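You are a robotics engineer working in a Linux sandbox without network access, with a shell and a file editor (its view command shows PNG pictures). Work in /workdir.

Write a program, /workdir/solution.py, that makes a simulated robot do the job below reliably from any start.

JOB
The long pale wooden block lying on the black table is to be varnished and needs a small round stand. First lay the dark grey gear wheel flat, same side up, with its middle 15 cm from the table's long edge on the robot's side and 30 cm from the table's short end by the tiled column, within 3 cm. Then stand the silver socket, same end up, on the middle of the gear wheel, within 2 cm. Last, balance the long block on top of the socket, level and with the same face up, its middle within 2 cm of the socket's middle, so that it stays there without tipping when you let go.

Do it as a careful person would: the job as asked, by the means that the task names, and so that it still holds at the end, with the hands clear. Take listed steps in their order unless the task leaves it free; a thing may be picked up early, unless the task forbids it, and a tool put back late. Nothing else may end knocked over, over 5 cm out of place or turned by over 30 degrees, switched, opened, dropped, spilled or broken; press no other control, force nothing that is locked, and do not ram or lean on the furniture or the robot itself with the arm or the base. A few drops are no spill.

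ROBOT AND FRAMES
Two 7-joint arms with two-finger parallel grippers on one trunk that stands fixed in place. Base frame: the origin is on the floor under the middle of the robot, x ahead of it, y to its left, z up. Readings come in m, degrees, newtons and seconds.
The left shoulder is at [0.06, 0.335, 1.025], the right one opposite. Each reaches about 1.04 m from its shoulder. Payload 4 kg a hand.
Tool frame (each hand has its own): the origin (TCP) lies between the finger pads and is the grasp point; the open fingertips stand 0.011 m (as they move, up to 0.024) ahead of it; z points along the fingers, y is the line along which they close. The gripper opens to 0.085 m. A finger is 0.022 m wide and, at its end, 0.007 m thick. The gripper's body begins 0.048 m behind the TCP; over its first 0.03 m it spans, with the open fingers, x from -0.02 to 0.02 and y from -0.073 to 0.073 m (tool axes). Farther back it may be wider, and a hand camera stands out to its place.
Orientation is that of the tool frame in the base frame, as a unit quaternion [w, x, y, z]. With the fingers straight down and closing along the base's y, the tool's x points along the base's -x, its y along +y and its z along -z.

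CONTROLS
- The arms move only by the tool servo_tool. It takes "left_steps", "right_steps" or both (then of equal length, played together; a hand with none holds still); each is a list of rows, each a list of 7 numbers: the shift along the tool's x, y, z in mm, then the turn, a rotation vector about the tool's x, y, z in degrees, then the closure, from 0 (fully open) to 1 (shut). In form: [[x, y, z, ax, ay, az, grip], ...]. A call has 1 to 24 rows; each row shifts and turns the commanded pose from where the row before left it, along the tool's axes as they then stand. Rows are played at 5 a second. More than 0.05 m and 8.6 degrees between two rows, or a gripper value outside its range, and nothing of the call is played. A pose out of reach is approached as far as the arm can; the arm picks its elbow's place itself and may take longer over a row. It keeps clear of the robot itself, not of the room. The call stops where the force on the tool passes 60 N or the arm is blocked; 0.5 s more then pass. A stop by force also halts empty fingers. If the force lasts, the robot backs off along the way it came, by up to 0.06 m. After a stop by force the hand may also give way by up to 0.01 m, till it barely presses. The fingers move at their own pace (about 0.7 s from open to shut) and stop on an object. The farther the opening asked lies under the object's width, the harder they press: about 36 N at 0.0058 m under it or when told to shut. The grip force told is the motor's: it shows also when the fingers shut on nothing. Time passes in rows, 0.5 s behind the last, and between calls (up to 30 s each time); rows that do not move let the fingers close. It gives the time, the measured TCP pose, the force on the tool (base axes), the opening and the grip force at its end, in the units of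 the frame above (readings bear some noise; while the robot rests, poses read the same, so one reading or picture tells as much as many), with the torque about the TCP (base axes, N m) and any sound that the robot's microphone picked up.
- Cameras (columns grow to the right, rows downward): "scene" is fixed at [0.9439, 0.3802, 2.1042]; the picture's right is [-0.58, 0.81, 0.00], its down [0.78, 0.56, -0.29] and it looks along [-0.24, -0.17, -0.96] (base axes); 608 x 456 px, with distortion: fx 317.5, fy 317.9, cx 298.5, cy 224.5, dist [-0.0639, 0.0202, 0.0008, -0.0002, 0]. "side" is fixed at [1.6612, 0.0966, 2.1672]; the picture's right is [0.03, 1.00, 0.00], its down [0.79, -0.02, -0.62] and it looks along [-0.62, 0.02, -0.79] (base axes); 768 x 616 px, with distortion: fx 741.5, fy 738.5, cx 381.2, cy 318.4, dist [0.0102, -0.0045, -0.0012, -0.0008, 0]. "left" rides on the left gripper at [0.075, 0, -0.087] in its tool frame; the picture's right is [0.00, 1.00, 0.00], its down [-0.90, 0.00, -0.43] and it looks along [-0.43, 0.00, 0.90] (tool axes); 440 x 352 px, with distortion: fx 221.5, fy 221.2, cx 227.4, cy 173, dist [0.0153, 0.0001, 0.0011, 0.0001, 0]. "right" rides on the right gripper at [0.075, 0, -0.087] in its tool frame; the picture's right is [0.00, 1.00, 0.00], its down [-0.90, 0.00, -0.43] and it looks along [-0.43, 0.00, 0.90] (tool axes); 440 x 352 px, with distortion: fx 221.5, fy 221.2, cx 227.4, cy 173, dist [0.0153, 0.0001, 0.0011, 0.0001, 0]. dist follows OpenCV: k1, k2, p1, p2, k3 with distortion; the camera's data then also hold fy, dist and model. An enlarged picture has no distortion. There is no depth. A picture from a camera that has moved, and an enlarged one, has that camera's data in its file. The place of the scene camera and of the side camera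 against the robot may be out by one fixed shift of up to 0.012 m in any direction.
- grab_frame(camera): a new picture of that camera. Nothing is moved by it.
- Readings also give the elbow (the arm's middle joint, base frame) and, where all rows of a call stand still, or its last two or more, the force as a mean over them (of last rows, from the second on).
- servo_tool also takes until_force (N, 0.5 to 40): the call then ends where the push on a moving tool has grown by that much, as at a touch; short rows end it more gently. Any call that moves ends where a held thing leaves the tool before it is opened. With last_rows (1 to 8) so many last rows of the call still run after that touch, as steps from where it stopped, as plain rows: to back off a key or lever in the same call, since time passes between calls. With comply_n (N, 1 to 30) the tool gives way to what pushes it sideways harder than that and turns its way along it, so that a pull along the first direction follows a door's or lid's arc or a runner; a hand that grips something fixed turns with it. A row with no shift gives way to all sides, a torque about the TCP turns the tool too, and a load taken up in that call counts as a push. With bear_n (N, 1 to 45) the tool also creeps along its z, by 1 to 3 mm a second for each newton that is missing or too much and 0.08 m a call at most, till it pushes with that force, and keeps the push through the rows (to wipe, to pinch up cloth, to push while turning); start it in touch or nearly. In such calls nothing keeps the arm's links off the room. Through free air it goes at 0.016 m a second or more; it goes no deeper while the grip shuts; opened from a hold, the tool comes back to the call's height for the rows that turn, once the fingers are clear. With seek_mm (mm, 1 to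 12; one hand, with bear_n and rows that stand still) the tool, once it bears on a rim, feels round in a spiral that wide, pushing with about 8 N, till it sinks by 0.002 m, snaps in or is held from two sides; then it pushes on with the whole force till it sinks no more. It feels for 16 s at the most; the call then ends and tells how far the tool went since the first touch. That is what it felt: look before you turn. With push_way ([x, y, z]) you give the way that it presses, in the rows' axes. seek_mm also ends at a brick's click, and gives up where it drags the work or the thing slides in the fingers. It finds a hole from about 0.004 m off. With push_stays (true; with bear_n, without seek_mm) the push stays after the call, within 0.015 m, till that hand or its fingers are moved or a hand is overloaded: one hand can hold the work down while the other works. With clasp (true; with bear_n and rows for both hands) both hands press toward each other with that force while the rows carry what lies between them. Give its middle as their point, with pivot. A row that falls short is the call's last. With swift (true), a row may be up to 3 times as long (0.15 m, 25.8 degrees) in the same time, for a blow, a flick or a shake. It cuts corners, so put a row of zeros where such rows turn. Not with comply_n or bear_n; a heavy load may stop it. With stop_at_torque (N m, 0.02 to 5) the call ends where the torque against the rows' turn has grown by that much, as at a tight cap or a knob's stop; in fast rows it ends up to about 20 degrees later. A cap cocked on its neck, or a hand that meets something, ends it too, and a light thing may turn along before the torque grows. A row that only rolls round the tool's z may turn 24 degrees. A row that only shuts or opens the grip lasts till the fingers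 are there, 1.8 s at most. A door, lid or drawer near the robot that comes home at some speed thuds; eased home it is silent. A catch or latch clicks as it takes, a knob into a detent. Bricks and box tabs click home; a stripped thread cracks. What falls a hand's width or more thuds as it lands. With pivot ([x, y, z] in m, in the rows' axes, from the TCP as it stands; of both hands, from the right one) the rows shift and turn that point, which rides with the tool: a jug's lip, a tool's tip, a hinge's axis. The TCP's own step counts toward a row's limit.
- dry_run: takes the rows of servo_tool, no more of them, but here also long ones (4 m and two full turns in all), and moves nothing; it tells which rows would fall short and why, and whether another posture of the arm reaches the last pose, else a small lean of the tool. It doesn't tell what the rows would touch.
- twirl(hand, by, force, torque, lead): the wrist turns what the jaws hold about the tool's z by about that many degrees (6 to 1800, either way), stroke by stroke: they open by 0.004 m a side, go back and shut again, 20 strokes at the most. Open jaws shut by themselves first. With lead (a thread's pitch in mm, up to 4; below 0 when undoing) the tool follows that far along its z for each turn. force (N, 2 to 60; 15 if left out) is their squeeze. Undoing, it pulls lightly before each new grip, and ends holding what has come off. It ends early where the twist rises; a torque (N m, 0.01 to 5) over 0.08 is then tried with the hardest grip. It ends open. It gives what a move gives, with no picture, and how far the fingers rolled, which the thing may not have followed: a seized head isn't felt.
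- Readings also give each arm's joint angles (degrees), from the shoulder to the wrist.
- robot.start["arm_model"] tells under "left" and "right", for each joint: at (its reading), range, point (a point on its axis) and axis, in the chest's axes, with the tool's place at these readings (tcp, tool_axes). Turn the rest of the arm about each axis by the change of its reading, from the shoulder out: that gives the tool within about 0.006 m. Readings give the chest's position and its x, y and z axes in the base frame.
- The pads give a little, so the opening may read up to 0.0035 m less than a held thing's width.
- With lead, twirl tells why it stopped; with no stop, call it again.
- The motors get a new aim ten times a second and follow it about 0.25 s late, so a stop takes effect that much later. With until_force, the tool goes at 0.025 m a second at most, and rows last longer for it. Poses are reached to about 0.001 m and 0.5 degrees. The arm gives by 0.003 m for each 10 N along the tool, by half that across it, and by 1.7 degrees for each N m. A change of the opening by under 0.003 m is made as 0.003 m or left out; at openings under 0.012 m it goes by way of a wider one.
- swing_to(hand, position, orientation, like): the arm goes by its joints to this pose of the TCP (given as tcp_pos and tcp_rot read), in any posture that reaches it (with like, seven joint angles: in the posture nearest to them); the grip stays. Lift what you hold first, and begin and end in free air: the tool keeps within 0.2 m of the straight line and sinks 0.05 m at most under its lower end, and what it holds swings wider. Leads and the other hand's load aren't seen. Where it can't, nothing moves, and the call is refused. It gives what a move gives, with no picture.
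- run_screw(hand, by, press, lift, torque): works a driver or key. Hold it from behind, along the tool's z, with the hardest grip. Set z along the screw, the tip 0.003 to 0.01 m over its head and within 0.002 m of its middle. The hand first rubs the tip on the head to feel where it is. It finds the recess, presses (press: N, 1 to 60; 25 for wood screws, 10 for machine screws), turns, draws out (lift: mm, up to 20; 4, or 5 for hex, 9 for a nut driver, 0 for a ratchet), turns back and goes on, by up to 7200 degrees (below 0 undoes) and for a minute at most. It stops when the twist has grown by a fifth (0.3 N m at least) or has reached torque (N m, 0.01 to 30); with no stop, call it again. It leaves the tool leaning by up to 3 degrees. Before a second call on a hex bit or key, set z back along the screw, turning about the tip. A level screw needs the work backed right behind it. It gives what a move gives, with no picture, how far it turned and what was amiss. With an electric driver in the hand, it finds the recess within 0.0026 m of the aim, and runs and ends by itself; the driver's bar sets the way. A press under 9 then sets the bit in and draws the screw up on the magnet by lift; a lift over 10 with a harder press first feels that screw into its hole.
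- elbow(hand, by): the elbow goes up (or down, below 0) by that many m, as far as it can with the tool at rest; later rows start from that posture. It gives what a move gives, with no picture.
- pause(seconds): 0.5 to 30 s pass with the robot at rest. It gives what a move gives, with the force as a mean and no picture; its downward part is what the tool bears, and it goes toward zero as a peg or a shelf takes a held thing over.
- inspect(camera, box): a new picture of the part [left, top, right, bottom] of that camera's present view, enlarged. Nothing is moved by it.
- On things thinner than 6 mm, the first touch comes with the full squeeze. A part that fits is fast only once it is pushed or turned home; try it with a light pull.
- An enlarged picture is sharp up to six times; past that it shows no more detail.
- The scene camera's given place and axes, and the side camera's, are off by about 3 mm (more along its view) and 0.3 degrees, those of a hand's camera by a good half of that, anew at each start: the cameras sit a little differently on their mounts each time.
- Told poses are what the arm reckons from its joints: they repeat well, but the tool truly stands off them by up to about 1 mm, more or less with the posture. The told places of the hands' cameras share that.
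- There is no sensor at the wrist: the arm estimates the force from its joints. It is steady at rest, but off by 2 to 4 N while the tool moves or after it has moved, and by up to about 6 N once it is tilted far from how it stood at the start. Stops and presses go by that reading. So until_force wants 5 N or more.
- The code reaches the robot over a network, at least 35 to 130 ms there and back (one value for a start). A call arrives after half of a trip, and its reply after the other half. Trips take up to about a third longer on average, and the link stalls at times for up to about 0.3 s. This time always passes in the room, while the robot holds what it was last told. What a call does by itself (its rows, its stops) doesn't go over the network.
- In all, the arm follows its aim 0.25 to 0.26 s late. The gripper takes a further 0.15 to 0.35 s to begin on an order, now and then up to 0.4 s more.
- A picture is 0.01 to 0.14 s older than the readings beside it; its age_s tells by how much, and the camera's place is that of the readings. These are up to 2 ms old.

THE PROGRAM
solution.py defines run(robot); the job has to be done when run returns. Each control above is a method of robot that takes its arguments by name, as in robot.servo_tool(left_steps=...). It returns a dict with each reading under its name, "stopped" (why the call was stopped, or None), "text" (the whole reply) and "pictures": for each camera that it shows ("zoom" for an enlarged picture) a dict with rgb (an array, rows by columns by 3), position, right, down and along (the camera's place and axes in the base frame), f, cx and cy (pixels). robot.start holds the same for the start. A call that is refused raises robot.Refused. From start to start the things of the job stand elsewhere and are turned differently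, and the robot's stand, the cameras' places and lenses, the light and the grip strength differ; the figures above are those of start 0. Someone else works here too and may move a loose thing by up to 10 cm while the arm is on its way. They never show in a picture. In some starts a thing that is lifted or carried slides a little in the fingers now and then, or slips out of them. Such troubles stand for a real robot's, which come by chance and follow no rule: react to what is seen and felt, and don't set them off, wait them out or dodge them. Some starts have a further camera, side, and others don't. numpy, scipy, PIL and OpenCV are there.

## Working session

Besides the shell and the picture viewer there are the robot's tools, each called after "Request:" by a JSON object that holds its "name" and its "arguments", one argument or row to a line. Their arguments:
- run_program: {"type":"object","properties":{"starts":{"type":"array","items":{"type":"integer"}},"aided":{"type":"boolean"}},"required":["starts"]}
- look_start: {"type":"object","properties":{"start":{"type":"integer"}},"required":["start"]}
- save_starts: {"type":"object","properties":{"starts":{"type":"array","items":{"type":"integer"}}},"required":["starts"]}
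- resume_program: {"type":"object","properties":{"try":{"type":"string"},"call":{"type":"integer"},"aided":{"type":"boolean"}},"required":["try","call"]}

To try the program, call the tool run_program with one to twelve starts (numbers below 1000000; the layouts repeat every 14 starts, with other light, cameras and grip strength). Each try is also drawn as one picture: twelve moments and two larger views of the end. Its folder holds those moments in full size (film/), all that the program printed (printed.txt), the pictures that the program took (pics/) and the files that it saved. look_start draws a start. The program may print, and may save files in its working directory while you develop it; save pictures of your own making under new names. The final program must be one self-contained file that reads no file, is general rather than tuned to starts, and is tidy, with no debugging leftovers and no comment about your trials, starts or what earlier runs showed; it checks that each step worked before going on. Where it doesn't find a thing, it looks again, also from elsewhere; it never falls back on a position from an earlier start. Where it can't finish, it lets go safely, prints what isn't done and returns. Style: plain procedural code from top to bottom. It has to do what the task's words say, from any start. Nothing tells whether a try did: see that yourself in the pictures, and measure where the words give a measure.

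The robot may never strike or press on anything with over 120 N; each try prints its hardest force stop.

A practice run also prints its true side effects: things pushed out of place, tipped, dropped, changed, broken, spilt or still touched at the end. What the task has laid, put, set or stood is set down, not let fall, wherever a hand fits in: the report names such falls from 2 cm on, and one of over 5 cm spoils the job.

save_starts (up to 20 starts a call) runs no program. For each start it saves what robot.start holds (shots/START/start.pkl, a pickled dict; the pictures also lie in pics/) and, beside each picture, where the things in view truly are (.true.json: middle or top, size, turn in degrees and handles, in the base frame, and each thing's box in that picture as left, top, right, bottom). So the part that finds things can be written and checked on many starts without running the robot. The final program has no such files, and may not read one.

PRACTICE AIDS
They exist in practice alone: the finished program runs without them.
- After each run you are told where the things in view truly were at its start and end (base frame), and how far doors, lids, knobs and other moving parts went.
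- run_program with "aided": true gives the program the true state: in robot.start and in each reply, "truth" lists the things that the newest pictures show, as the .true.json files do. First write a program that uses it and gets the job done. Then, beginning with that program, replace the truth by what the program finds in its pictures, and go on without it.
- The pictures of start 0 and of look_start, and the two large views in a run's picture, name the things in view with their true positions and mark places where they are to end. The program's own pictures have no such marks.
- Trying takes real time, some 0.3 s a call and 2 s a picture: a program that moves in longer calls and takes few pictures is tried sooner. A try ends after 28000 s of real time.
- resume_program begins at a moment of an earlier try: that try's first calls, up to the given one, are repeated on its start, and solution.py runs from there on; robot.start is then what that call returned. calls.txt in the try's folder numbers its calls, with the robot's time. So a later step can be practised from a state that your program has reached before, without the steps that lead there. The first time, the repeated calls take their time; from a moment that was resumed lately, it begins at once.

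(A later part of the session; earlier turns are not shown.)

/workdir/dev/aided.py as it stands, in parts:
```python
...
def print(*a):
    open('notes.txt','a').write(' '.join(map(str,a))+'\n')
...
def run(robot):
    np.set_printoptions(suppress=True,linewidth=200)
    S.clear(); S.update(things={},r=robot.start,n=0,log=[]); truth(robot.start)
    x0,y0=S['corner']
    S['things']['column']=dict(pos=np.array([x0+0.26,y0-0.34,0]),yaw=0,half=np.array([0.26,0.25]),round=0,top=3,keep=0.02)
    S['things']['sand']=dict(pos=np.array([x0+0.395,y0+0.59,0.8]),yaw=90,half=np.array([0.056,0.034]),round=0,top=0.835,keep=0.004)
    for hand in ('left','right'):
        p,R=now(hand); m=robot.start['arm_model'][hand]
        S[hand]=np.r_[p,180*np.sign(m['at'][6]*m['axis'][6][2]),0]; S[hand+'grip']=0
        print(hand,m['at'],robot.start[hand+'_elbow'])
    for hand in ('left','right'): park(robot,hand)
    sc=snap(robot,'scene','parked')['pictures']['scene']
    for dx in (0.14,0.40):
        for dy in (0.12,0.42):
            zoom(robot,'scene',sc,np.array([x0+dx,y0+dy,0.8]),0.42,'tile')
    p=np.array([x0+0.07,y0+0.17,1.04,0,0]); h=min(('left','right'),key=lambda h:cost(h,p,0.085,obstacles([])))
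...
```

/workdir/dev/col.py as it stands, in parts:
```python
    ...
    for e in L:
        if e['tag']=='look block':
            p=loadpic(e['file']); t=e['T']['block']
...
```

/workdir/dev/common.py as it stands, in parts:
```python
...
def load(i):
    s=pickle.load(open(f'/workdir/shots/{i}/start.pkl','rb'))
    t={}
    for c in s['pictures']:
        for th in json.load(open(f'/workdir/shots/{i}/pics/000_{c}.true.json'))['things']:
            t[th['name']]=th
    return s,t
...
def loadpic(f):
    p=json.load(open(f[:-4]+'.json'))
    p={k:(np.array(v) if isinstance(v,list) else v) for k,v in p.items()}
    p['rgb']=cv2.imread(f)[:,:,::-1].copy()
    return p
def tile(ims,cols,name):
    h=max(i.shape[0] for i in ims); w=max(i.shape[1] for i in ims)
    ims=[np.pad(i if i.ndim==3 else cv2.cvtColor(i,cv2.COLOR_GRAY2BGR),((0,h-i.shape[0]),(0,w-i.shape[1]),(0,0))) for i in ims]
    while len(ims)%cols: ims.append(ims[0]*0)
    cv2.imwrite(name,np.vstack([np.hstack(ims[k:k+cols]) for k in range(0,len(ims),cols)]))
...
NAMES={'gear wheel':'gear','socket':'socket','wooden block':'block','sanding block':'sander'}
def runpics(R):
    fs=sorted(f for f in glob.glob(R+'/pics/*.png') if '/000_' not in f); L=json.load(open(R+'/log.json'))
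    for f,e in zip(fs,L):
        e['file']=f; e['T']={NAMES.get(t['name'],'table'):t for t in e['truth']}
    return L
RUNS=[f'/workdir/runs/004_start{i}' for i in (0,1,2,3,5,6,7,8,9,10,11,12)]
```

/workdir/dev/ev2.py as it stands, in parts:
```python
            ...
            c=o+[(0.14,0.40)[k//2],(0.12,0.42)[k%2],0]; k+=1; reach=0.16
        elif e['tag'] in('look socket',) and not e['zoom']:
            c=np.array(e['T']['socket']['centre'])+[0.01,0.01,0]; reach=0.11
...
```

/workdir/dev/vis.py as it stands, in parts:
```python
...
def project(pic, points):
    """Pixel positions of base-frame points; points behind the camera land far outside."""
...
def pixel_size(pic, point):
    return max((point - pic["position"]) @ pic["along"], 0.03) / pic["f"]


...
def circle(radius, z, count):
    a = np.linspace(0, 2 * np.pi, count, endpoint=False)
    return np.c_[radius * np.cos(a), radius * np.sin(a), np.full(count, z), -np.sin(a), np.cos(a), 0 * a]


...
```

View /workdir/dev/out/a.png

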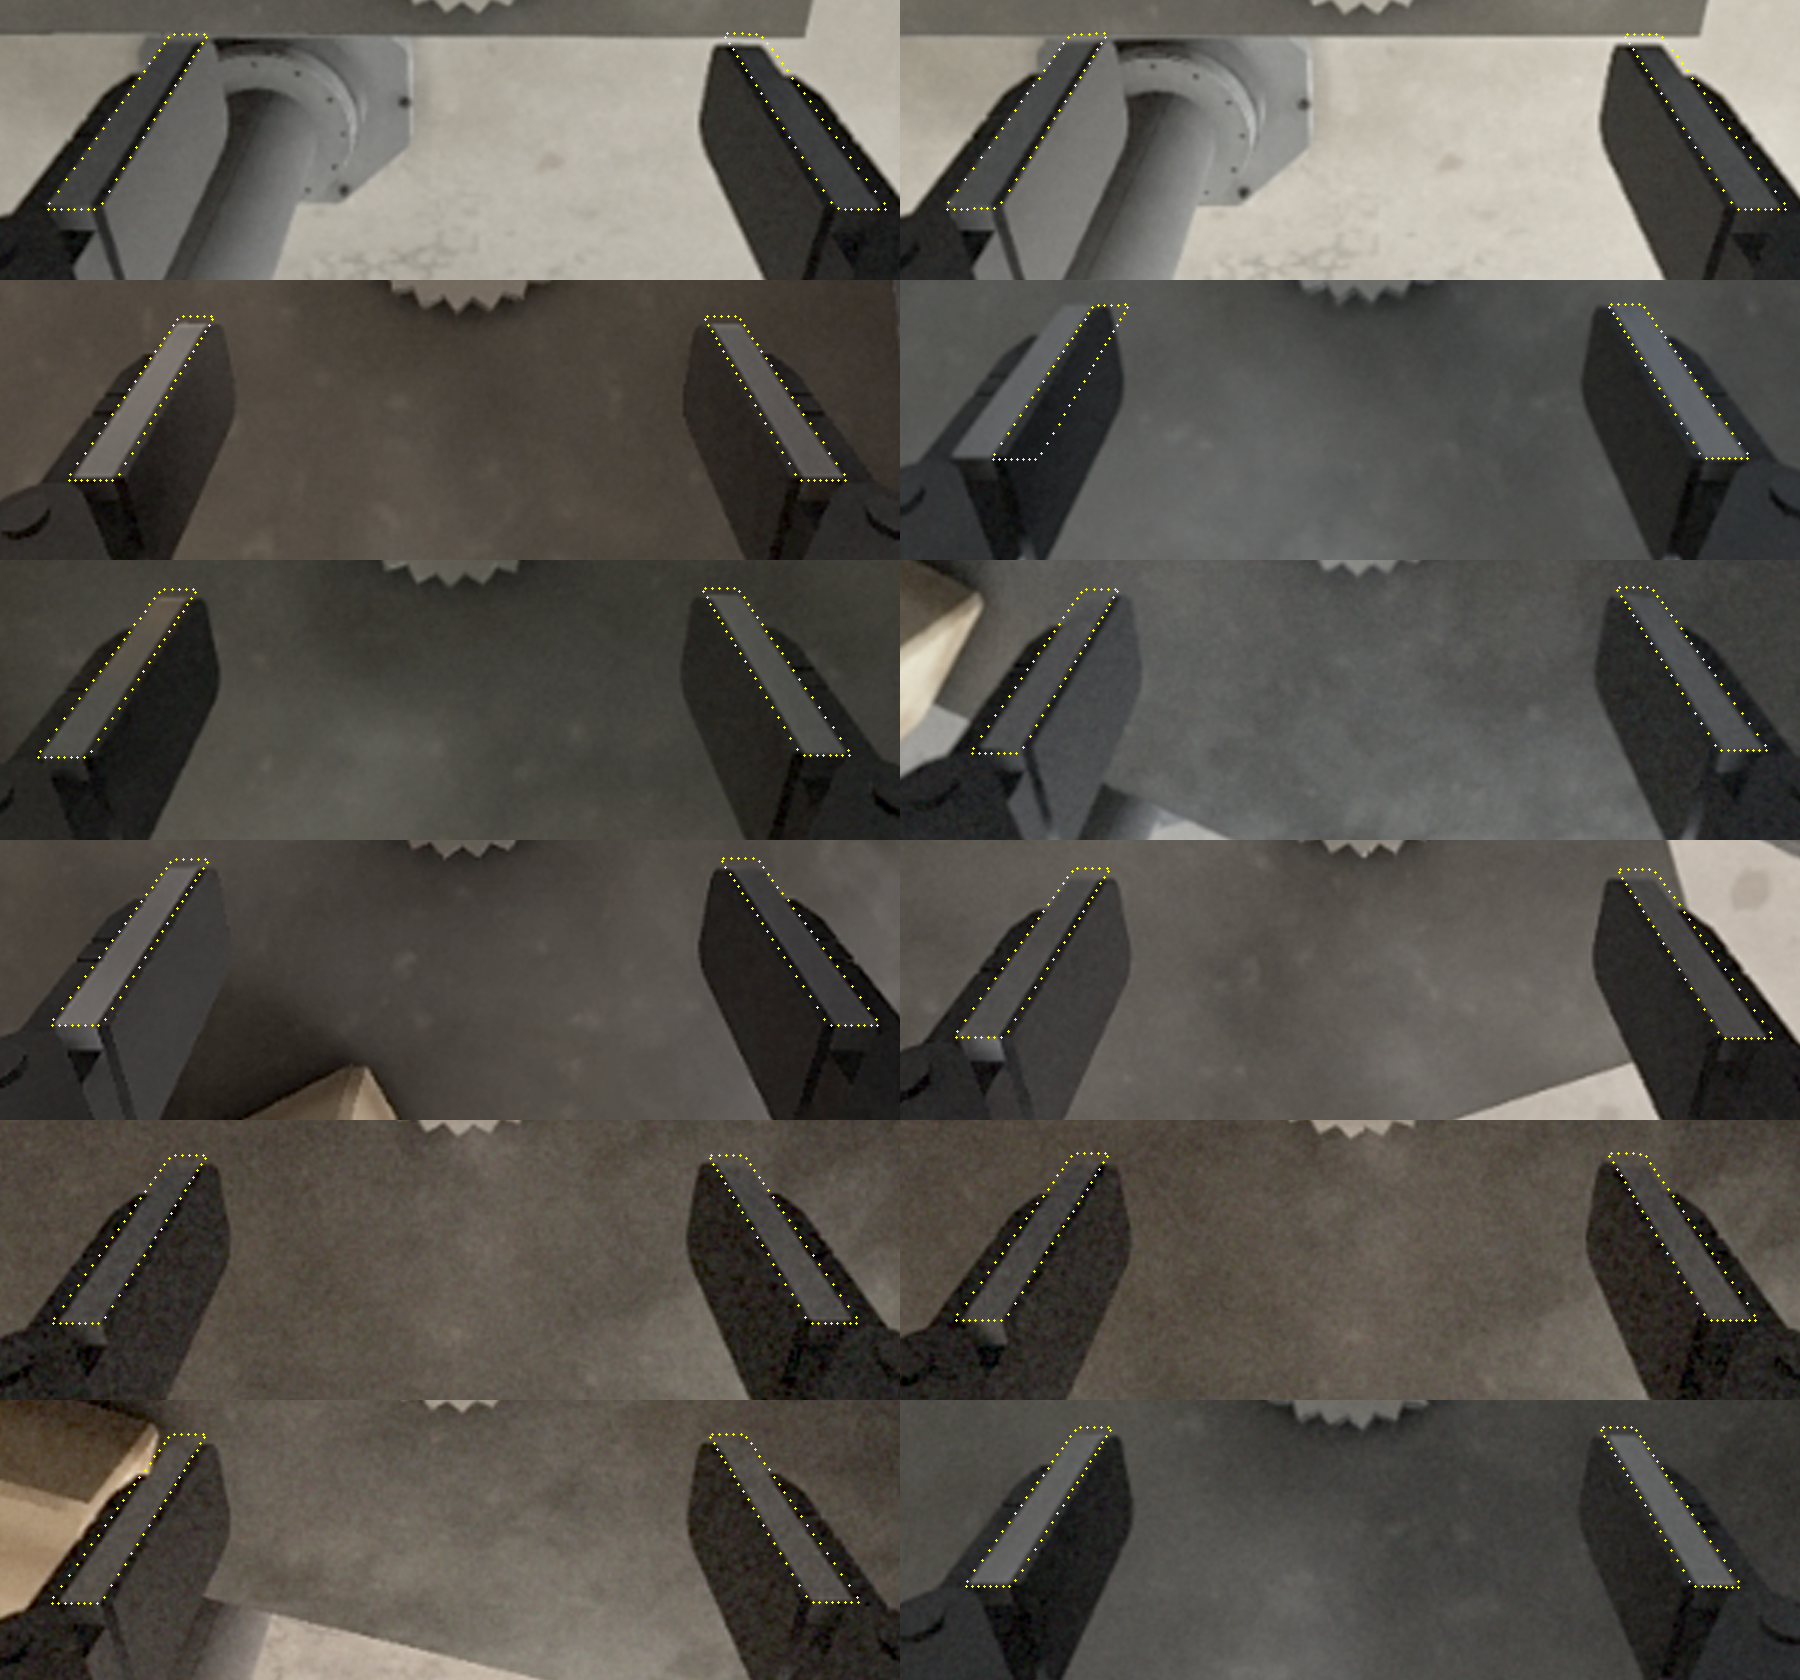

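```bash
cd /workdir && cat dev/t1.py && python3 dev/t1.py; cat runs/004_start12/notes.txt | cut -c1-260 | head -40; ls runs/004_start12; cat runs/004_start6/printed.txt | head
```

```text
import sys,time; sys.path.insert(0,'/workdir/dev')
from common import *
import aided as A
np.set_printoptions(suppress=True,precision=3,linewidth=200)
for i in range(14):
    s,t=load(i); S=A.S; S.clear(); S['things']={}; A.truth({'truth':list(t.values())})
    x0,y0=S['corner']
    S['things']['column']=dict(pos=np.array([x0+0.26,y0-0.34,0]),yaw=0,half=np.array([0.26,0.25]),round=0,top=3,keep=0.02)
    S['things']['sand']=dict(pos=np.array([x0+0.395,y0+0.59,0.8]),yaw=90,half=np.array([0.056,0.034]),round=0,top=0.835,keep=0.004)
    goal=np.array([x0+0.15,y0+0.30,0.8]); skip=[]
    for n in ('gear','socket','block'):
        t0=time.time(); b=A.plan(n,goal,skip)
        print(i,n,round(b[0],1),*b[1:],round(A.joints(b[1],b[2])[2],3) if len(b)>1 else '',round(time.time()-t0,1))
        S['things'][n]['pos']=goal.copy(); goal[2]+=A.SIZE[n][1]; S['things'][n]['top']=goal[2]; skip.append(n)
0 gear 0.1 right [ 0.594 -0.307  0.818  0.     5.   ] [ 0.685 -0.13   0.818 10.     5.   ] 0.518 0.5
0 socket 1.0 left [  0.786   0.085   0.832 -20.     25.   ] [  0.681  -0.128   0.854 -30.     25.   ] 0.643 0.3
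0 block 3.5 right [ 0.582  0.231  0.838 88.    30.   ] [ 0.683 -0.131  0.898 40.    30.   ] 0.665 0.1
1 gear 6.1 right [ 0.926 -0.289  0.821  0.    35.   ] [ 0.635 -0.13   0.821 60.    35.   ] 0.691 0.2
1 socket 0.6 right [ 0.618 -0.221  0.829 60.     0.   ] [ 0.634 -0.13   0.851 40.     0.   ] 0.581 0.5
1 block 3.5 left [  0.624   0.191   0.838 -92.     20.   ] [  0.634  -0.129   0.898 -50.     20.   ] 0.578 0.1
2 gear 3.9 right [ 0.903 -0.229  0.821 10.    35.   ] [  0.686  -0.13    0.821 -20.     35.   ] 0.674 0.2
2 socket 1.0 left [  0.8     0.098   0.832 -20.     25.   ] [  0.682  -0.128   0.854 -30.     25.   ] 0.652 0.3
2 block 4.7 right [ 0.625  0.213  0.838 88.    30.   ] [ 0.684 -0.131  0.898 40.    30.   ] 0.689 0.1
3 gear 2.7 right [ 0.834 -0.059  0.821 20.    30.   ] [ 0.686 -0.13   0.821 50.    30.   ] 0.67 0.3
3 socket 1.0 left [  0.798   0.06    0.832 -20.     25.   ] [  0.682  -0.128   0.854 -30.     25.   ] 0.662 0.3
3 block 4.9 left [  0.661   0.168   0.838 -92.     20.   ] [  0.684  -0.129   0.898 -40.     20.   ] 0.617 0.1
4 gear 3.0 right [  0.87   -0.444   0.82  -10.     25.   ] [  0.685  -0.18    0.82  -10.     25.   ] 0.691 0.2
4 socket 14.5 right [ 0.976 -0.004  0.828 20.    55.   ] [ 0.678 -0.182  0.85  20.    55.   ] 0.72 0.1
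4 block 1.2 right [ 0.588 -0.013  0.835 88.     0.   ] [ 0.684 -0.18   0.895 50.     0.   ] 0.63 0.1
5 gear 0.4 right [ 0.7   -0.01   0.819 30.    10.   ] [ 0.685 -0.08   0.819 20.    10.   ] 0.672 0.5
5 socket 3.9 right [ 0.866 -0.038  0.831 20.    35.   ] [  0.68   -0.079   0.853 -10.     35.   ] 0.684 0.3
5 block 1.9 right [ 0.563  0.201  0.838 88.    20.   ] [ 0.683 -0.081  0.898 40.    20.   ] 0.667 0.1
6 gear 0.7 left [  0.751   0.001   0.82  -30.     20.   ] [  0.635  -0.08    0.82  -30.     20.   ] 0.668 0.5
6 socket 6.8 right [ 0.956 -0.112  0.829  0.    50.   ] [ 0.629 -0.082  0.851 20.    50.   ] 0.695 0.1
6 block 2.5 left [  0.646   0.213   0.837 -92.     10.   ] [  0.634  -0.08    0.897 -40.     10.   ] 0.603 0.1
7 gear 0.9 right [  0.635  -0.345   0.819 -20.     15.   ] [ 0.636 -0.13   0.819 10.    15.   ] 0.509 0.5
7 socket 0.7 right [ 0.782 -0.135  0.832 20.    20.   ] [ 0.633 -0.131  0.854 30.    20.   ] 0.651 0.4
7 block 3.0 left [  0.662   0.1     0.838 -92.     20.   ] [  0.635  -0.129   0.898 -50.     20.   ] 0.628 0.1
8 gear 0.5 right [  0.757  -0.223   0.819 -10.     10.   ] [ 0.636 -0.08   0.819  0.    10.   ] 0.663 0.4
8 socket 10.9 right [ 0.984 -0.044  0.828 20.    55.   ] [ 0.629 -0.082  0.85  20.    55.   ] 0.715 0.1
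8 block 0.7 right [ 0.542  0.104  0.835 88.     0.   ] [ 0.635 -0.08   0.895 50.     0.   ] 0.663 0.1
9 gear 4.1 right [ 0.912 -0.222  0.821 10.    35.   ] [  0.685  -0.08    0.821 -10.     35.   ] 0.683 0.2
9 socket 8.7 left [ 0.946  0.031  0.827  0.    60.   ] [  0.678  -0.076   0.849 -30.     60.   ] 0.69 0.1
9 block 5.2 left [  0.736   0.238   0.838 -92.     20.   ] [  0.683  -0.079   0.898 -40.     20.   ] 0.688 0.0
10 gear 7.3 right [ 0.941 -0.314  0.821  0.    35.   ] [  0.635  -0.13    0.821 -20.     35.   ] 0.705 0.1
10 socket 0.5 right [ 0.629 -0.232  0.829 60.     0.   ] [ 0.634 -0.13   0.851 30.     0.   ] 0.589 0.5
10 block 0.7 right [ 0.528  0.034  0.835 88.     0.   ] [ 0.634 -0.13   0.895 50.     0.   ] 0.608 0.1
11 gear 0.0 right [ 0.545 -0.17   0.817 20.     0.   ] [ 0.635 -0.13   0.817 20.     0.   ] 0.522 0.6
11 socket 0.5 right [ 0.753 -0.094  0.831 30.    15.   ] [ 0.634 -0.131  0.853 20.    15.   ] 0.664 0.4
11 block 11.0 left [  0.763   0.123   0.838 -92.     30.   ] [  0.634  -0.128   0.898 -50.     30.   ] 0.715 0.0
12 gear 10.8 left [  0.887  -0.125   0.82  -20.     50.   ] [  0.586   0.07    0.82  -10.     50.   ] 0.713 0.2
12 socket 5.1 left [  0.858  -0.008   0.831 -20.     35.   ] [ 0.581  0.069  0.853 10.    35.   ] 0.694 0.3
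12 block 1.5 left [  0.701   0.207   0.835 -92.      0.   ] [  0.585   0.07    0.895 -60.      0.   ] 0.665 0.1
13 gear 2.0 right [ 0.847 -0.181  0.82  10.    25.   ] [  0.685  -0.18    0.82  -10.     25.   ] 0.676 0.3
13 socket 1.6 left [  0.797  -0.023   0.832 -30.     30.   ] [  0.681  -0.177   0.854 -40.     30.   ] 0.67 0.3
13 block 2.0 right [ 0.636  0.066  0.837 88.    10.   ] [ 0.684 -0.18   0.897 40.    10.   ] 0.681 0.1
left [-3.61, 19.0, -21.46, 82.84, 6.88, 79.47, 162.02] [0.194, 0.344, 1.4232]
right [-21.18, 13.93, -53.27, 81.48, 11.13, 89.94, 148.78] [0.147, -0.3721, 1.4341]
park0    l t=2.1 [0.394, 0.4, 1.06, -180.0, 0.0] err [-0.9  0.6  0. ] 0.2 d=0.484 dE [-0.01  0.09 -0.01] q [-70  15 -72  98  15  78 176] F [1.0, -1.0, -0.9] T [0.13, 0.07, -0.07] w 0.0851  []
park     l t=8.4 [0.394, 0.4, 1.06, 0.0, 0.0] err [-0.6  0.6  0.1] 0.5 d=0.484 dE [-0.    0.03 -0.  ] q [-45   7 -38  98   5  77   6] F [0.9, -0.8, 0.7] T [0.03, 0.05, -0.01] w 0.0851  []
elbow 9.3 [-45.4, 7.2, -37.8, 97.8, 4.8, 76.6, 6.5] None
park0    r t=10.6 [0.345, -0.15, 1.06, 180.0, 0.0] err [ 0.  -0.1 -0.5] 0.2 d=0.484 dE [ 0.03 -0.04 -0.  ] q [-16   9 -56  98   8  76 139] F [-0.3, -1.8, -0.2] T [0.35, -0.13, -0.02] w 0.0851  []
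park     r t=16.9 [0.345, -0.15, 1.06, 0.0, 0.0] err [-0.1 -0.5  0. ] 0.3 d=0.484 dE [ 0.01 -0.02 -0.  ] q [  3   6 -32  98   3  76 -36] F [1.3, -1.8, -0.2] T [0.32, 0.24, -0.04] w 0.0851  []
elbow 17.7 [3.1, 6.1, -31.8, 98.5, 3.1, 76.4, -35.4] None
corner   l t=20.9 [0.505, -0.06, 1.04, 0.0, 0.0] err [-0.7 -1.3  0.3] 0.3 d=0.678 dE [ 0.06  0.05 -0.02] q [ 28  46 -38  46  26  95 -54] F [0.8, 2.3, -0.6] T [-0.42, -0.01, 0.01] w 0.0851  []
park     l t=23.9 [0.394, 0.4, 1.06, 0.0, 0.0] err [-1.3  0.4 -0.4] 0.4 d=0.484 dE [-0.01  0.03 -0.  ] q [-46   7 -38  98   4  76   8] F [0.9, -1.1, 0.1] T [0.24, 0.02, 0.0] w 0.0851  []
elbow 24.8 [-45.8, 6.8, -37.6, 98.4, 4.2, 76.0, 7.3] None
PLAN gear 10.80427498474736 left [  0.88668403  -0.12524897   0.8204575  -20.          50.        ] [  0.58621687   0.0698736    0.8204575  -10.          50.        ]
over     l t=28.9 [0.815, -0.099, 0.98, -20.0, 50.0] err [-0.7 -2.6  0. ] 0.4 d=0.657 dE [ 0.04  0.05 -0.01] q [ 24  56 -24  54  56  32 -47] F [0.2, 0.3, 1.5] T [-0.01, 0.47, -0.05] w 0.0851  []
look     l t=30.2 [0.815, -0.099, 0.885, -20.0, 50.0] err [0.6 2.2 0.1] 0.5 d=0.641 dE [ 0.02  0.03 -0.  ] q [ 28  60 -13  60  65  20 -64] F [0.8, 0.5, 1.9] T [0.05, 0.5, -0.28] w 0.0851  []
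pre      l t=31.6 [0.858, -0.115, 0.846, -20.0, 50.0] err [ 0.2  0.3 -0.4] 0.1 d=0.683 dE [ 0.03  0.04 -0.01] q [ 26  71 -20  44  61  25 -52] F [-1.0, 0.2, 3.0] T [0.07, 0.43, -0.1] w 0.0851  []
down     l t=33.8 [0.887, -0.125, 0.82, -20.0, 50.0] err [ 0.6 -0.1 -0.3] 0.1 d=0.713 dE [ 0.02  0.04 -0.01] q [ 26  80 -26  29  57  29 -40] F [0.6, 0.1, 1.8] T [0.0, 0.44, -0.11] w 0.0851  []
grip 1 0.0791 20.2 [0.6, 0.1, 2.1]
lift     l t=37.8 [0.887, -0.125, 0.895, -20.0, 50.0] err [-11.1   5.4 -74.8] 4.6 d=0.716 dE [ 0.03  0.03 -0.04] q [ 26  79 -28  27  52  36 -33] F [1.0, 0.9, 0.7] T [-0.05, 0.29, -0.14] w 0.0791 stopped in row 6 (left hand): the arm was blocked; the commanded 
[{'name': 'gear wheel', 'centre': [0.874, -0.118, 0.811], 'size': [0.077, 0.077, 0.022], 'yaw': -75.0, 'tilt': 1, 'foot_top_z': [0.8, 0.823]}]
carry    l t=41.5 [0.586, 0.07, 0.895, -10.0, 50.0] err [-0.6  0.4  1.8] 0.1 d=0.375 dE [-0.11 -0.16 -0.07] q [ 77  47  61 123  38 -24 -76] F [1.7, -0.5, -3.3] T [0.13, 0.29, -0.04] w 0.0791  []
lower    l t=43.2 [0.586, 0.07, 0.835, -10.0, 50.0] err [ 0.6  0.2 -0.9] 0.1 d=0.369 dE [-0.13 -0.19 -0.1 ] q [ 77  59  61 124  31 -33 -77] F [1.2, 1.0, -2.3] T [-0.05, 0.5, -0.19] w 0.0791  []
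[{'name': 'gear wheel', 'centre': [0.586, 0.071, 0.826], 'size': [0.077, 0.077, 0.022], 'yaw': -65.0, 'tilt': 0, 'foot_top_z': [0.814, 0.837]}]
set      l t=47.7 [0.586, 0.07, 0.815, -10.0, 50.0] err [-0.4 -0.4  4.5] 0.3 d=0.369 dE [-0.14 -0.18 -0.1 ] q [ 76  62  61 124  28 -35 -77] F [0.3, 0.8, 0.4] T [0.03, 0.66, -0.05] w 0.0791 stopped in row 19 (left hand): the force on the tool changed by as much
grip 0.0 0.0851 0.0 [0.9, 0.8, 2.7]
off      l t=50.4 [0.548, 0.077, 0.853, -10.0, 50.0] err [ 0.4  0.5 -0.3] 0.4 d=0.336 dE [-0.13 -0.18 -0.09] q [ 81  55  63 130  30 -34 -74] F [1.6, -0.1, -0.8] T [-0.01, 0.27, -0.08] w 0.0851  []
off      l t=51.7 [0.511, 0.083, 0.885, -10.0, 50.0] err [-0.3 -0.2  0.4] 0.2 d=0.308 dE [-0.14 -0.18 -0.09] q [ 89  49  68 135  31 -30 -73] F [2.1, 0.3, 1.0] T [0.06, 0.53, -0.21] w 0.0851  []
[{'name': 'gear wheel', 'centre': [0.586, 0.07, 0.811], 'size': [0.077, 0.077, 0.022], 'yaw': -65.0, 'tilt': 0, 'foot_top_z': [0.8, 0.822]}]
over     l t=53.1 [0.511, 0.083, 1.0, -10.0, 50.0] err [ 0.4 -0.4  0.3] 0.3 d=0.349 dE [-0.08 -0.11 -0.03] q [ 98  24  72 127  40  -2 -68] F [1.1, 1.7, 1.0] T [-0.1, 0.47, -0.36] w 0.0851  []
park     l t=55.8 [0.394, 0.4, 1.06, 0.0, 0.0] err [-0.6 -0.3 -0.6] 0.5 d=0.484 dE [ 0.02 -0.06 -0.  ] q [ 50   8  71 100  -8  77  23] F [1.1, -0.9, -0.9] T [0.09, 0.08, 0.05] w 0.0851  []
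elbow 56.6 [49.6, 8.3, 71.2, 100.5, -8.1, 77.2, 23.1] None
PLAN socket 5.0676822149250045 left [  0.85757824  -0.00839061   0.83131683 -20.          35.        ] [ 0.58136595  0.06918289  0.85731683 10.         35.        ]
over     l t=60.5 [0.804, 0.011, 0.98, -20.0, 35.0] err [-0.8  0.1 -0.2] 0.3 d=0.667 dE [-0.03 -0.09 -0.03] q [ 41  55  46  52 -46  52  18] F [-0.3, -0.2, 0.8] T [-0.05, 0.2, -0.01] w 0.0683  []
look     l t=61.4 [0.804, 0.011, 0.913, -20.0, 35.0] err [-0.1 -0.4 -0.3] 0.5 d=0.650 dE [-0.04 -0.09 -0.03] q [ 41  57  42  59 -48  42  22] F [0.2, -0.1, 2.3] T [0.05, 0.39, 0.06] w 0.0683  []
pre      l t=62.8 [0.836, -0.001, 0.864, -20.0, 35.0] err [-0.1  0.3 -0.5] 0.3 d=0.675 dE [-0.03 -0.08 -0.02] q [ 38  65  41  49 -49  42  19] F [1.6, -0.6, 0.6] T [0.06, 0.38, -0.02] w 0.0683  []
down     l t=65.0 [0.858, -0.008, 0.831, -20.0, 35.0] err [ 0.6 -0.   0.3] 0.2 d=0.694 dE [-0.03 -0.07 -0.02] q [ 36  71  43  41 -51  44  16] F [-0.1, 0.2, 1.2] T [-0.03, 0.25, -0.06] w 0.0683  []
grip 1 0.0373 19.6 [0.7, 0.0, 1.2]
lift     l t=68.0 [0.858, -0.008, 0.906, -20.0, 35.0] err [-0.6 -0.  -0.4] 0.4 d=0.704 dE [-0.03 -0.07 -0.02] q [ 35  67  44  37 -47  51  13] F [0.4, -0.1, -2.1] T [0.1, 0.13, -0.1] w 0.0373  []
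[{'name': 'socket', 'centre': [0.862, -0.009, 0.893], 'size': [0.039, 0.039, 0.038], 'yaw': -156.0, 'tilt': 0, 'foot_top_z': [0.874, 0.912]}]
carry    l t=71.0 [0.581, 0.069, 0.906, 10.0, 35.0] err [1.  0.7 0.4] 0.3 d=0.476 dE [-0.11 -0.17 -0.08] q [ 80  49  68 103 -45  30  -8] F [1.8, 1.5, -1.9] T [-0.04, 0.21, -0.15] w 0.0373  []
lower    l t=72.2 [0.581, 0.069, 0.872, 10.0, 35.0] err [-0.1 -0.2 -0.4] 0.2 d=0.467 dE [-0.11 -0.16 -0.08] q [ 78  50  63 105 -48  25  -7] F [2.1, 0.3, -0.9] T [0.13, 0.42, -0.05] w 0.0373  []
calls.txt
film
film.png
log.json
notes.txt
pics
printed.txt
solution.py
```

```bash
cd /workdir && cat > dev/lay.py <<'EOF'
import sys; sys.path.insert(0,'/workdir/dev')
from common import *
ims=[]
for i in range(14):
    s,t=load(i); im=np.full((330,420,3),255,np.uint8)
    def px(p): return (int((p[1]+0.65)*300),int(p[0]*280))
    tb=[v for v in t.values() if 'top' in v][0]['top']; x0,y0=tb[0]-0.2625,tb[1]-0.595
    cv2.rectangle(im,px((x0,y0)),px((x0+.525,y0+1.19)),(0,0,0),1)
    cv2.rectangle(im,px((x0+0.01,y0-0.5)),px((x0+.52,y0-0.09)),(150,150,150),-1)
    cv2.rectangle(im,px((x0+0.395-.034,y0+0.59-.056)),px((x0+.395+.034,y0+0.59+.056)),(0,140,255),-1)
    cv2.drawMarker(im,px((x0+.15,y0+.3)),(0,0,255))
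    for y in (.335,-.335): cv2.circle(im,px((0.06,y)),8,(255,0,0),-1)
    out=[]
    for n,v in t.items():
        if n not in NAMES or 'centre' not in v: continue
        c=v['centre']; out.append((NAMES[n],np.round(c[:2],3).tolist()))
        if NAMES[n]=='block': cv2.rectangle(im,px((c[0]-.03,c[1]-.125)),px((c[0]+.03,c[1]+.125)),(120,190,220),-1)
        elif NAMES[n]!='sander': cv2.circle(im,px(c),12 if NAMES[n]=='gear' else 6,(60,60,60) if NAMES[n]=='gear' else (0,160,0),-1)
    cv2.putText(im,str(i),(200,30),0,0.8,(0,0,0),2); cv2.rectangle(im,(0,0),(419,329),(0,0,0),1); ims.append(im); print(i,round(x0,3),round(y0,3),out)
tile(ims,4,'/workdir/dev/out/a.png')
s,t=load(0); print(json.dumps(s['arm_model']['right'])); print(s.keys())
EOF
python3 dev/lay.py
```

```text
0 0.534 -0.43 [('gear', [0.594, -0.307]), ('socket', [0.789, 0.084]), ('block', [0.582, 0.233])]
1 0.484 -0.43 [('gear', [0.925, -0.289]), ('socket', [0.618, -0.221]), ('block', [0.624, 0.19])]
2 0.536 -0.43 [('gear', [0.902, -0.229]), ('socket', [0.803, 0.097]), ('block', [0.625, 0.215])]
3 0.536 -0.43 [('gear', [0.834, -0.059]), ('socket', [0.801, 0.059]), ('block', [0.661, 0.167])]
4 0.534 -0.48 [('gear', [0.87, -0.444]), ('socket', [0.982, -0.002]), ('block', [0.588, -0.013])]
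5 0.534 -0.38 [('gear', [0.7, -0.01]), ('socket', [0.87, -0.036]), ('block', [0.563, 0.202])]
6 0.484 -0.38 [('gear', [0.751, 0.001]), ('socket', [0.962, -0.112]), ('block', [0.646, 0.212])]
7 0.485 -0.43 [('gear', [0.635, -0.345]), ('socket', [0.785, -0.134]), ('block', [0.662, 0.099])]
8 0.485 -0.38 [('gear', [0.757, -0.223]), ('socket', [0.99, -0.042]), ('block', [0.542, 0.104])]
9 0.534 -0.38 [('gear', [0.911, -0.222]), ('socket', [0.953, 0.031]), ('block', [0.736, 0.237])]
10 0.484 -0.43 [('gear', [0.94, -0.314]), ('socket', [0.629, -0.232]), ('block', [0.528, 0.034])]
11 0.485 -0.43 [('gear', [0.545, -0.17]), ('socket', [0.755, -0.093]), ('block', [0.763, 0.121]), ('sander', [0.88, 0.16])]
12 0.435 -0.23 [('gear', [0.886, -0.125]), ('socket', [0.862, -0.01]), ('block', [0.701, 0.207]), ('sander', [0.83, 0.36])]
13 0.534 -0.48 [('gear', [0.847, -0.181]), ('socket', [0.801, -0.025]), ('block', [0.636, 0.067])]
{"at": [-42.27, 5.67, 2.58, 97.62, -0.22, 76.76, -135.16], "range": [[-175.0, 175.0], [-126.0, 126.0], [-175.0, 175.0], [2.0, 145.0], [-175.0, 175.0], [-117.0, 117.0], [-175.0, 175.0]], "point": [[0.06, -0.33, -0.1284], [0.0564, -0.334, 0.0], [0.0675, -0.3527, 0.2093], [0.0874, -0.3622, 0.4187], [0.2356, -0.5008, 0.3707], [0.3087, -0.5735, 0.3464], [0.3086, -0.5733, 0.1789]], "axis": [[0.0, 0.0, 1.0], [0.6726, 0.74, 0.0], [-0.0731, 0.0665, -0.9951], [0.7051, 0.7091, -0.0045], [-0.6894, 0.687, 0.2298], [0.7058, 0.7085, -0.0007], [0.0011, -0.0001, 1.0]], "slides": [false, false, false, false, false, false, false], "tcp": [0.3085, -0.5733, 0.0369], "tool_axes": [[-1.0, 0.0009, 0.0011], [0.0009, 1.0, 0.0001], [-0.0011, 0.0001, -1.0]]}
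dict_keys(['stopped', 'text', 'time_s', 'left_tcp_pos', 'left_tcp_rot', 'left_wrist_force', 'left_torque', 'left_grip_width', 'left_grasp_force', 'left_joint angles', 'left_elbow', 'right_tcp_pos', 'right_tcp_rot', 'right_wrist_force', 'right_torque', 'right_grip_width', 'right_grasp_force', 'right_joint angles', 'right_elbow', 'chest position', 'chest axes', 'pictures', 'arm_model'])
```

View /workdir/dev/out/a.png

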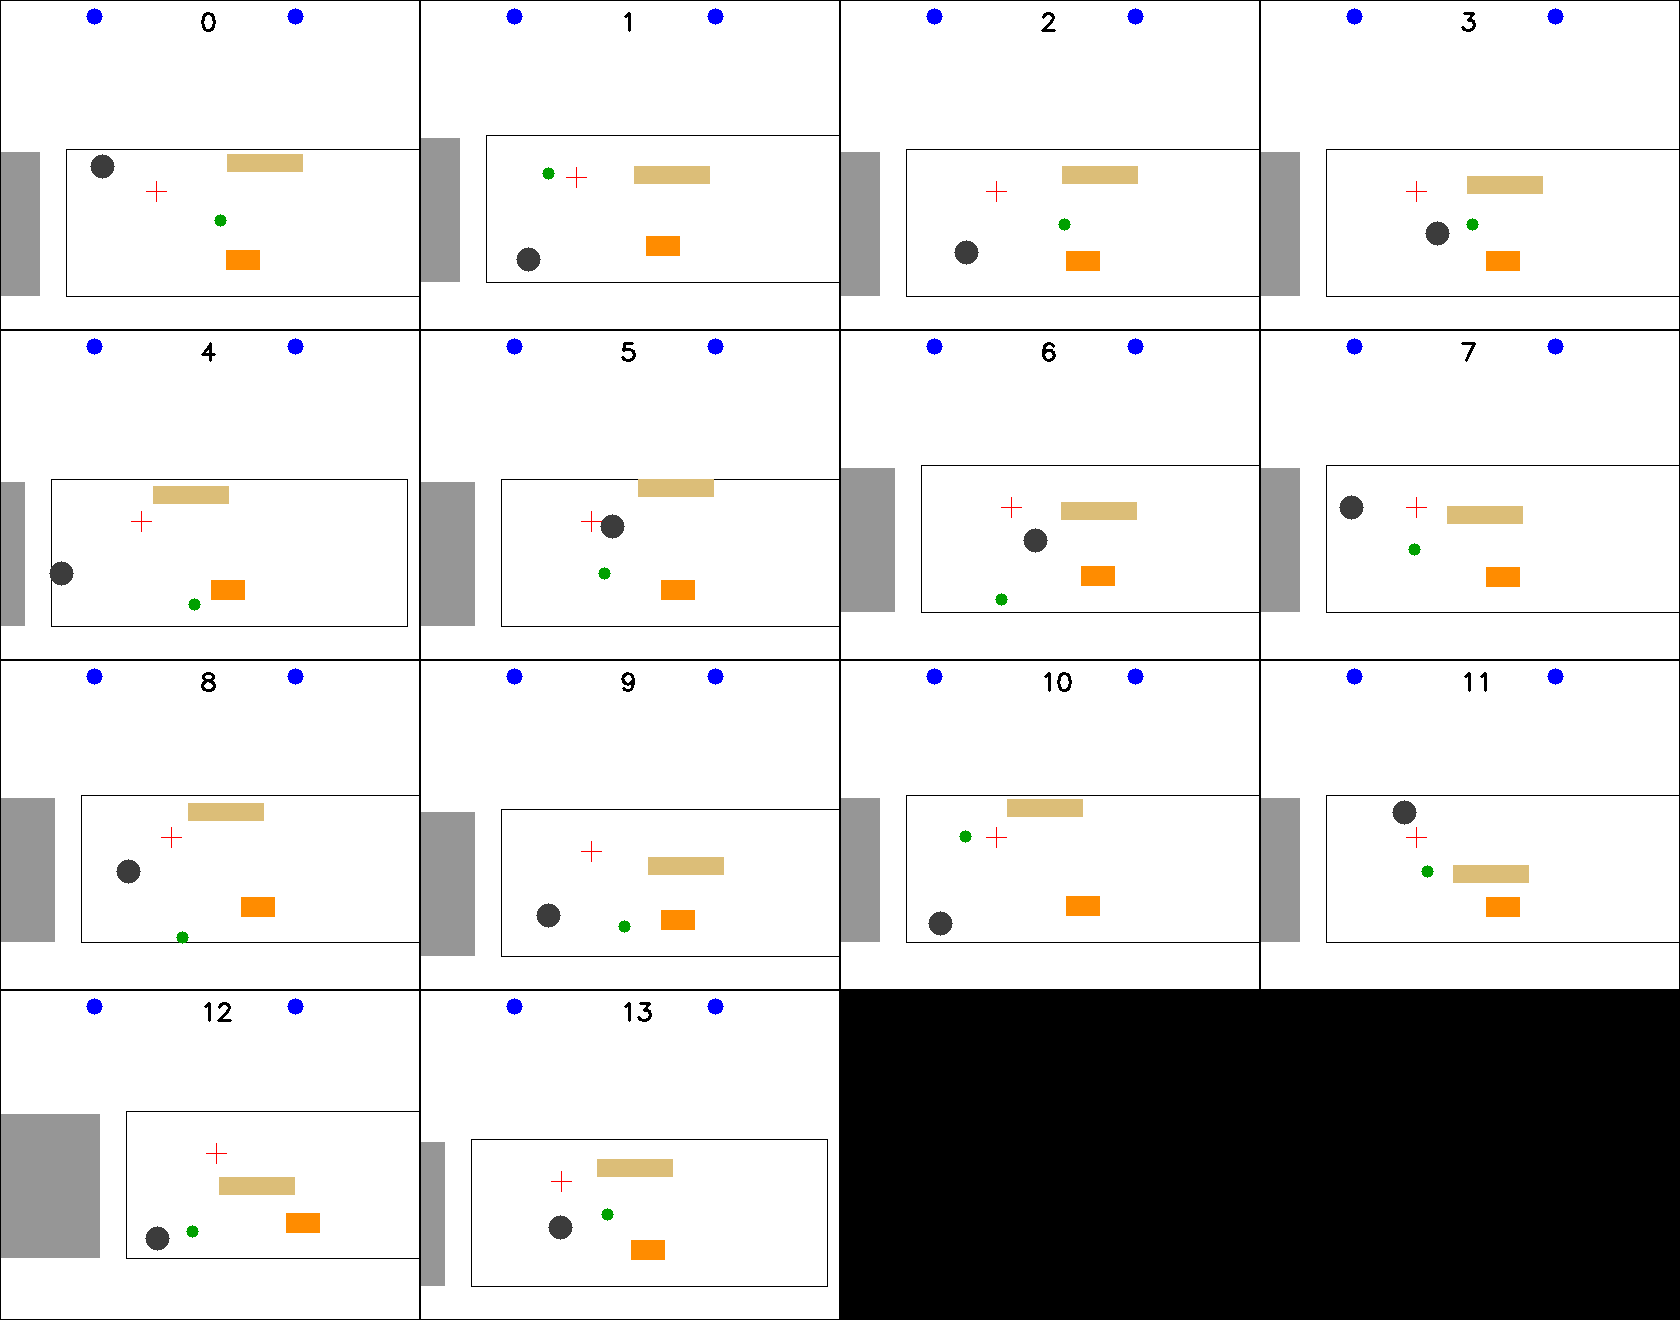

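```bash
cd /workdir && grep -h -E "MOVED|LOST" runs/004_*/notes.txt runs/003*/notes.txt; cat > dev/ev6.py <<'EOF'
import sys,time; sys.path.insert(0,'/workdir/dev')
from common import load,tile,loadpic,runpics,RUNS
from vis import *
def crop(p,P,size=0.11,out=200):
    u,v=project(p,P); h=size/2/pixel_size(p,P)
    M=np.array([[2*h/out,0,u-h],[0,2*h/out,v-h]])
    return cv2.warpAffine((255*(p['rgb'][:,:,::-1]/255)**0.7).astype(np.uint8),M,(out,out),flags=cv2.INTER_CUBIC|cv2.WARP_INVERSE_MAP)
ims=[];B=[]
for R in RUNS:
    L=runpics(R)
    for e in L:
        if 'socket' not in e['T']: continue
        T=e['T']['socket']
        if e['tag']=='placed socket' or (T['tilt']>30 and e['tag'] in('look socket','between socket','before socket','end','held block')):
            im=crop(loadpic(e['file']),np.array(T['centre'])); cv2.putText(im,f"{R.split('start')[1]} {e['tag']} {T['tilt']} {T['yaw']}",(2,12),0,0.4,(0,255,255)); ims.append(im)
    for tag in ('look block','between block','held block'):
        e=[e for e in L if e['tag']==tag and not e['zoom']][-1]; B.append(cv2.resize(cv2.imread(e['file']),None,fx=0.7,fy=0.7,interpolation=cv2.INTER_AREA))
tile(ims,8,'dev/out/a.png'); tile(B,6,'dev/out/b.png')
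EOF
python3 dev/ev6.py
```

```text
LOST gear
LOST socket
LOST socket
LOST block
LOST gear
LOST gear
LOST socket
LOST socket
MOVED LATE socket [ 0.785 -0.134  0.8  ] [ 0.827 -0.08   0.8  ]
LOST socket
LOST gear
LOST gear
MOVED LATE gear [ 0.911 -0.222  0.8  ] [ 0.918 -0.271  0.8  ]
LOST gear
LOST gear
LOST geargrep: runs/003*/notes.txt: No such file or directory
```

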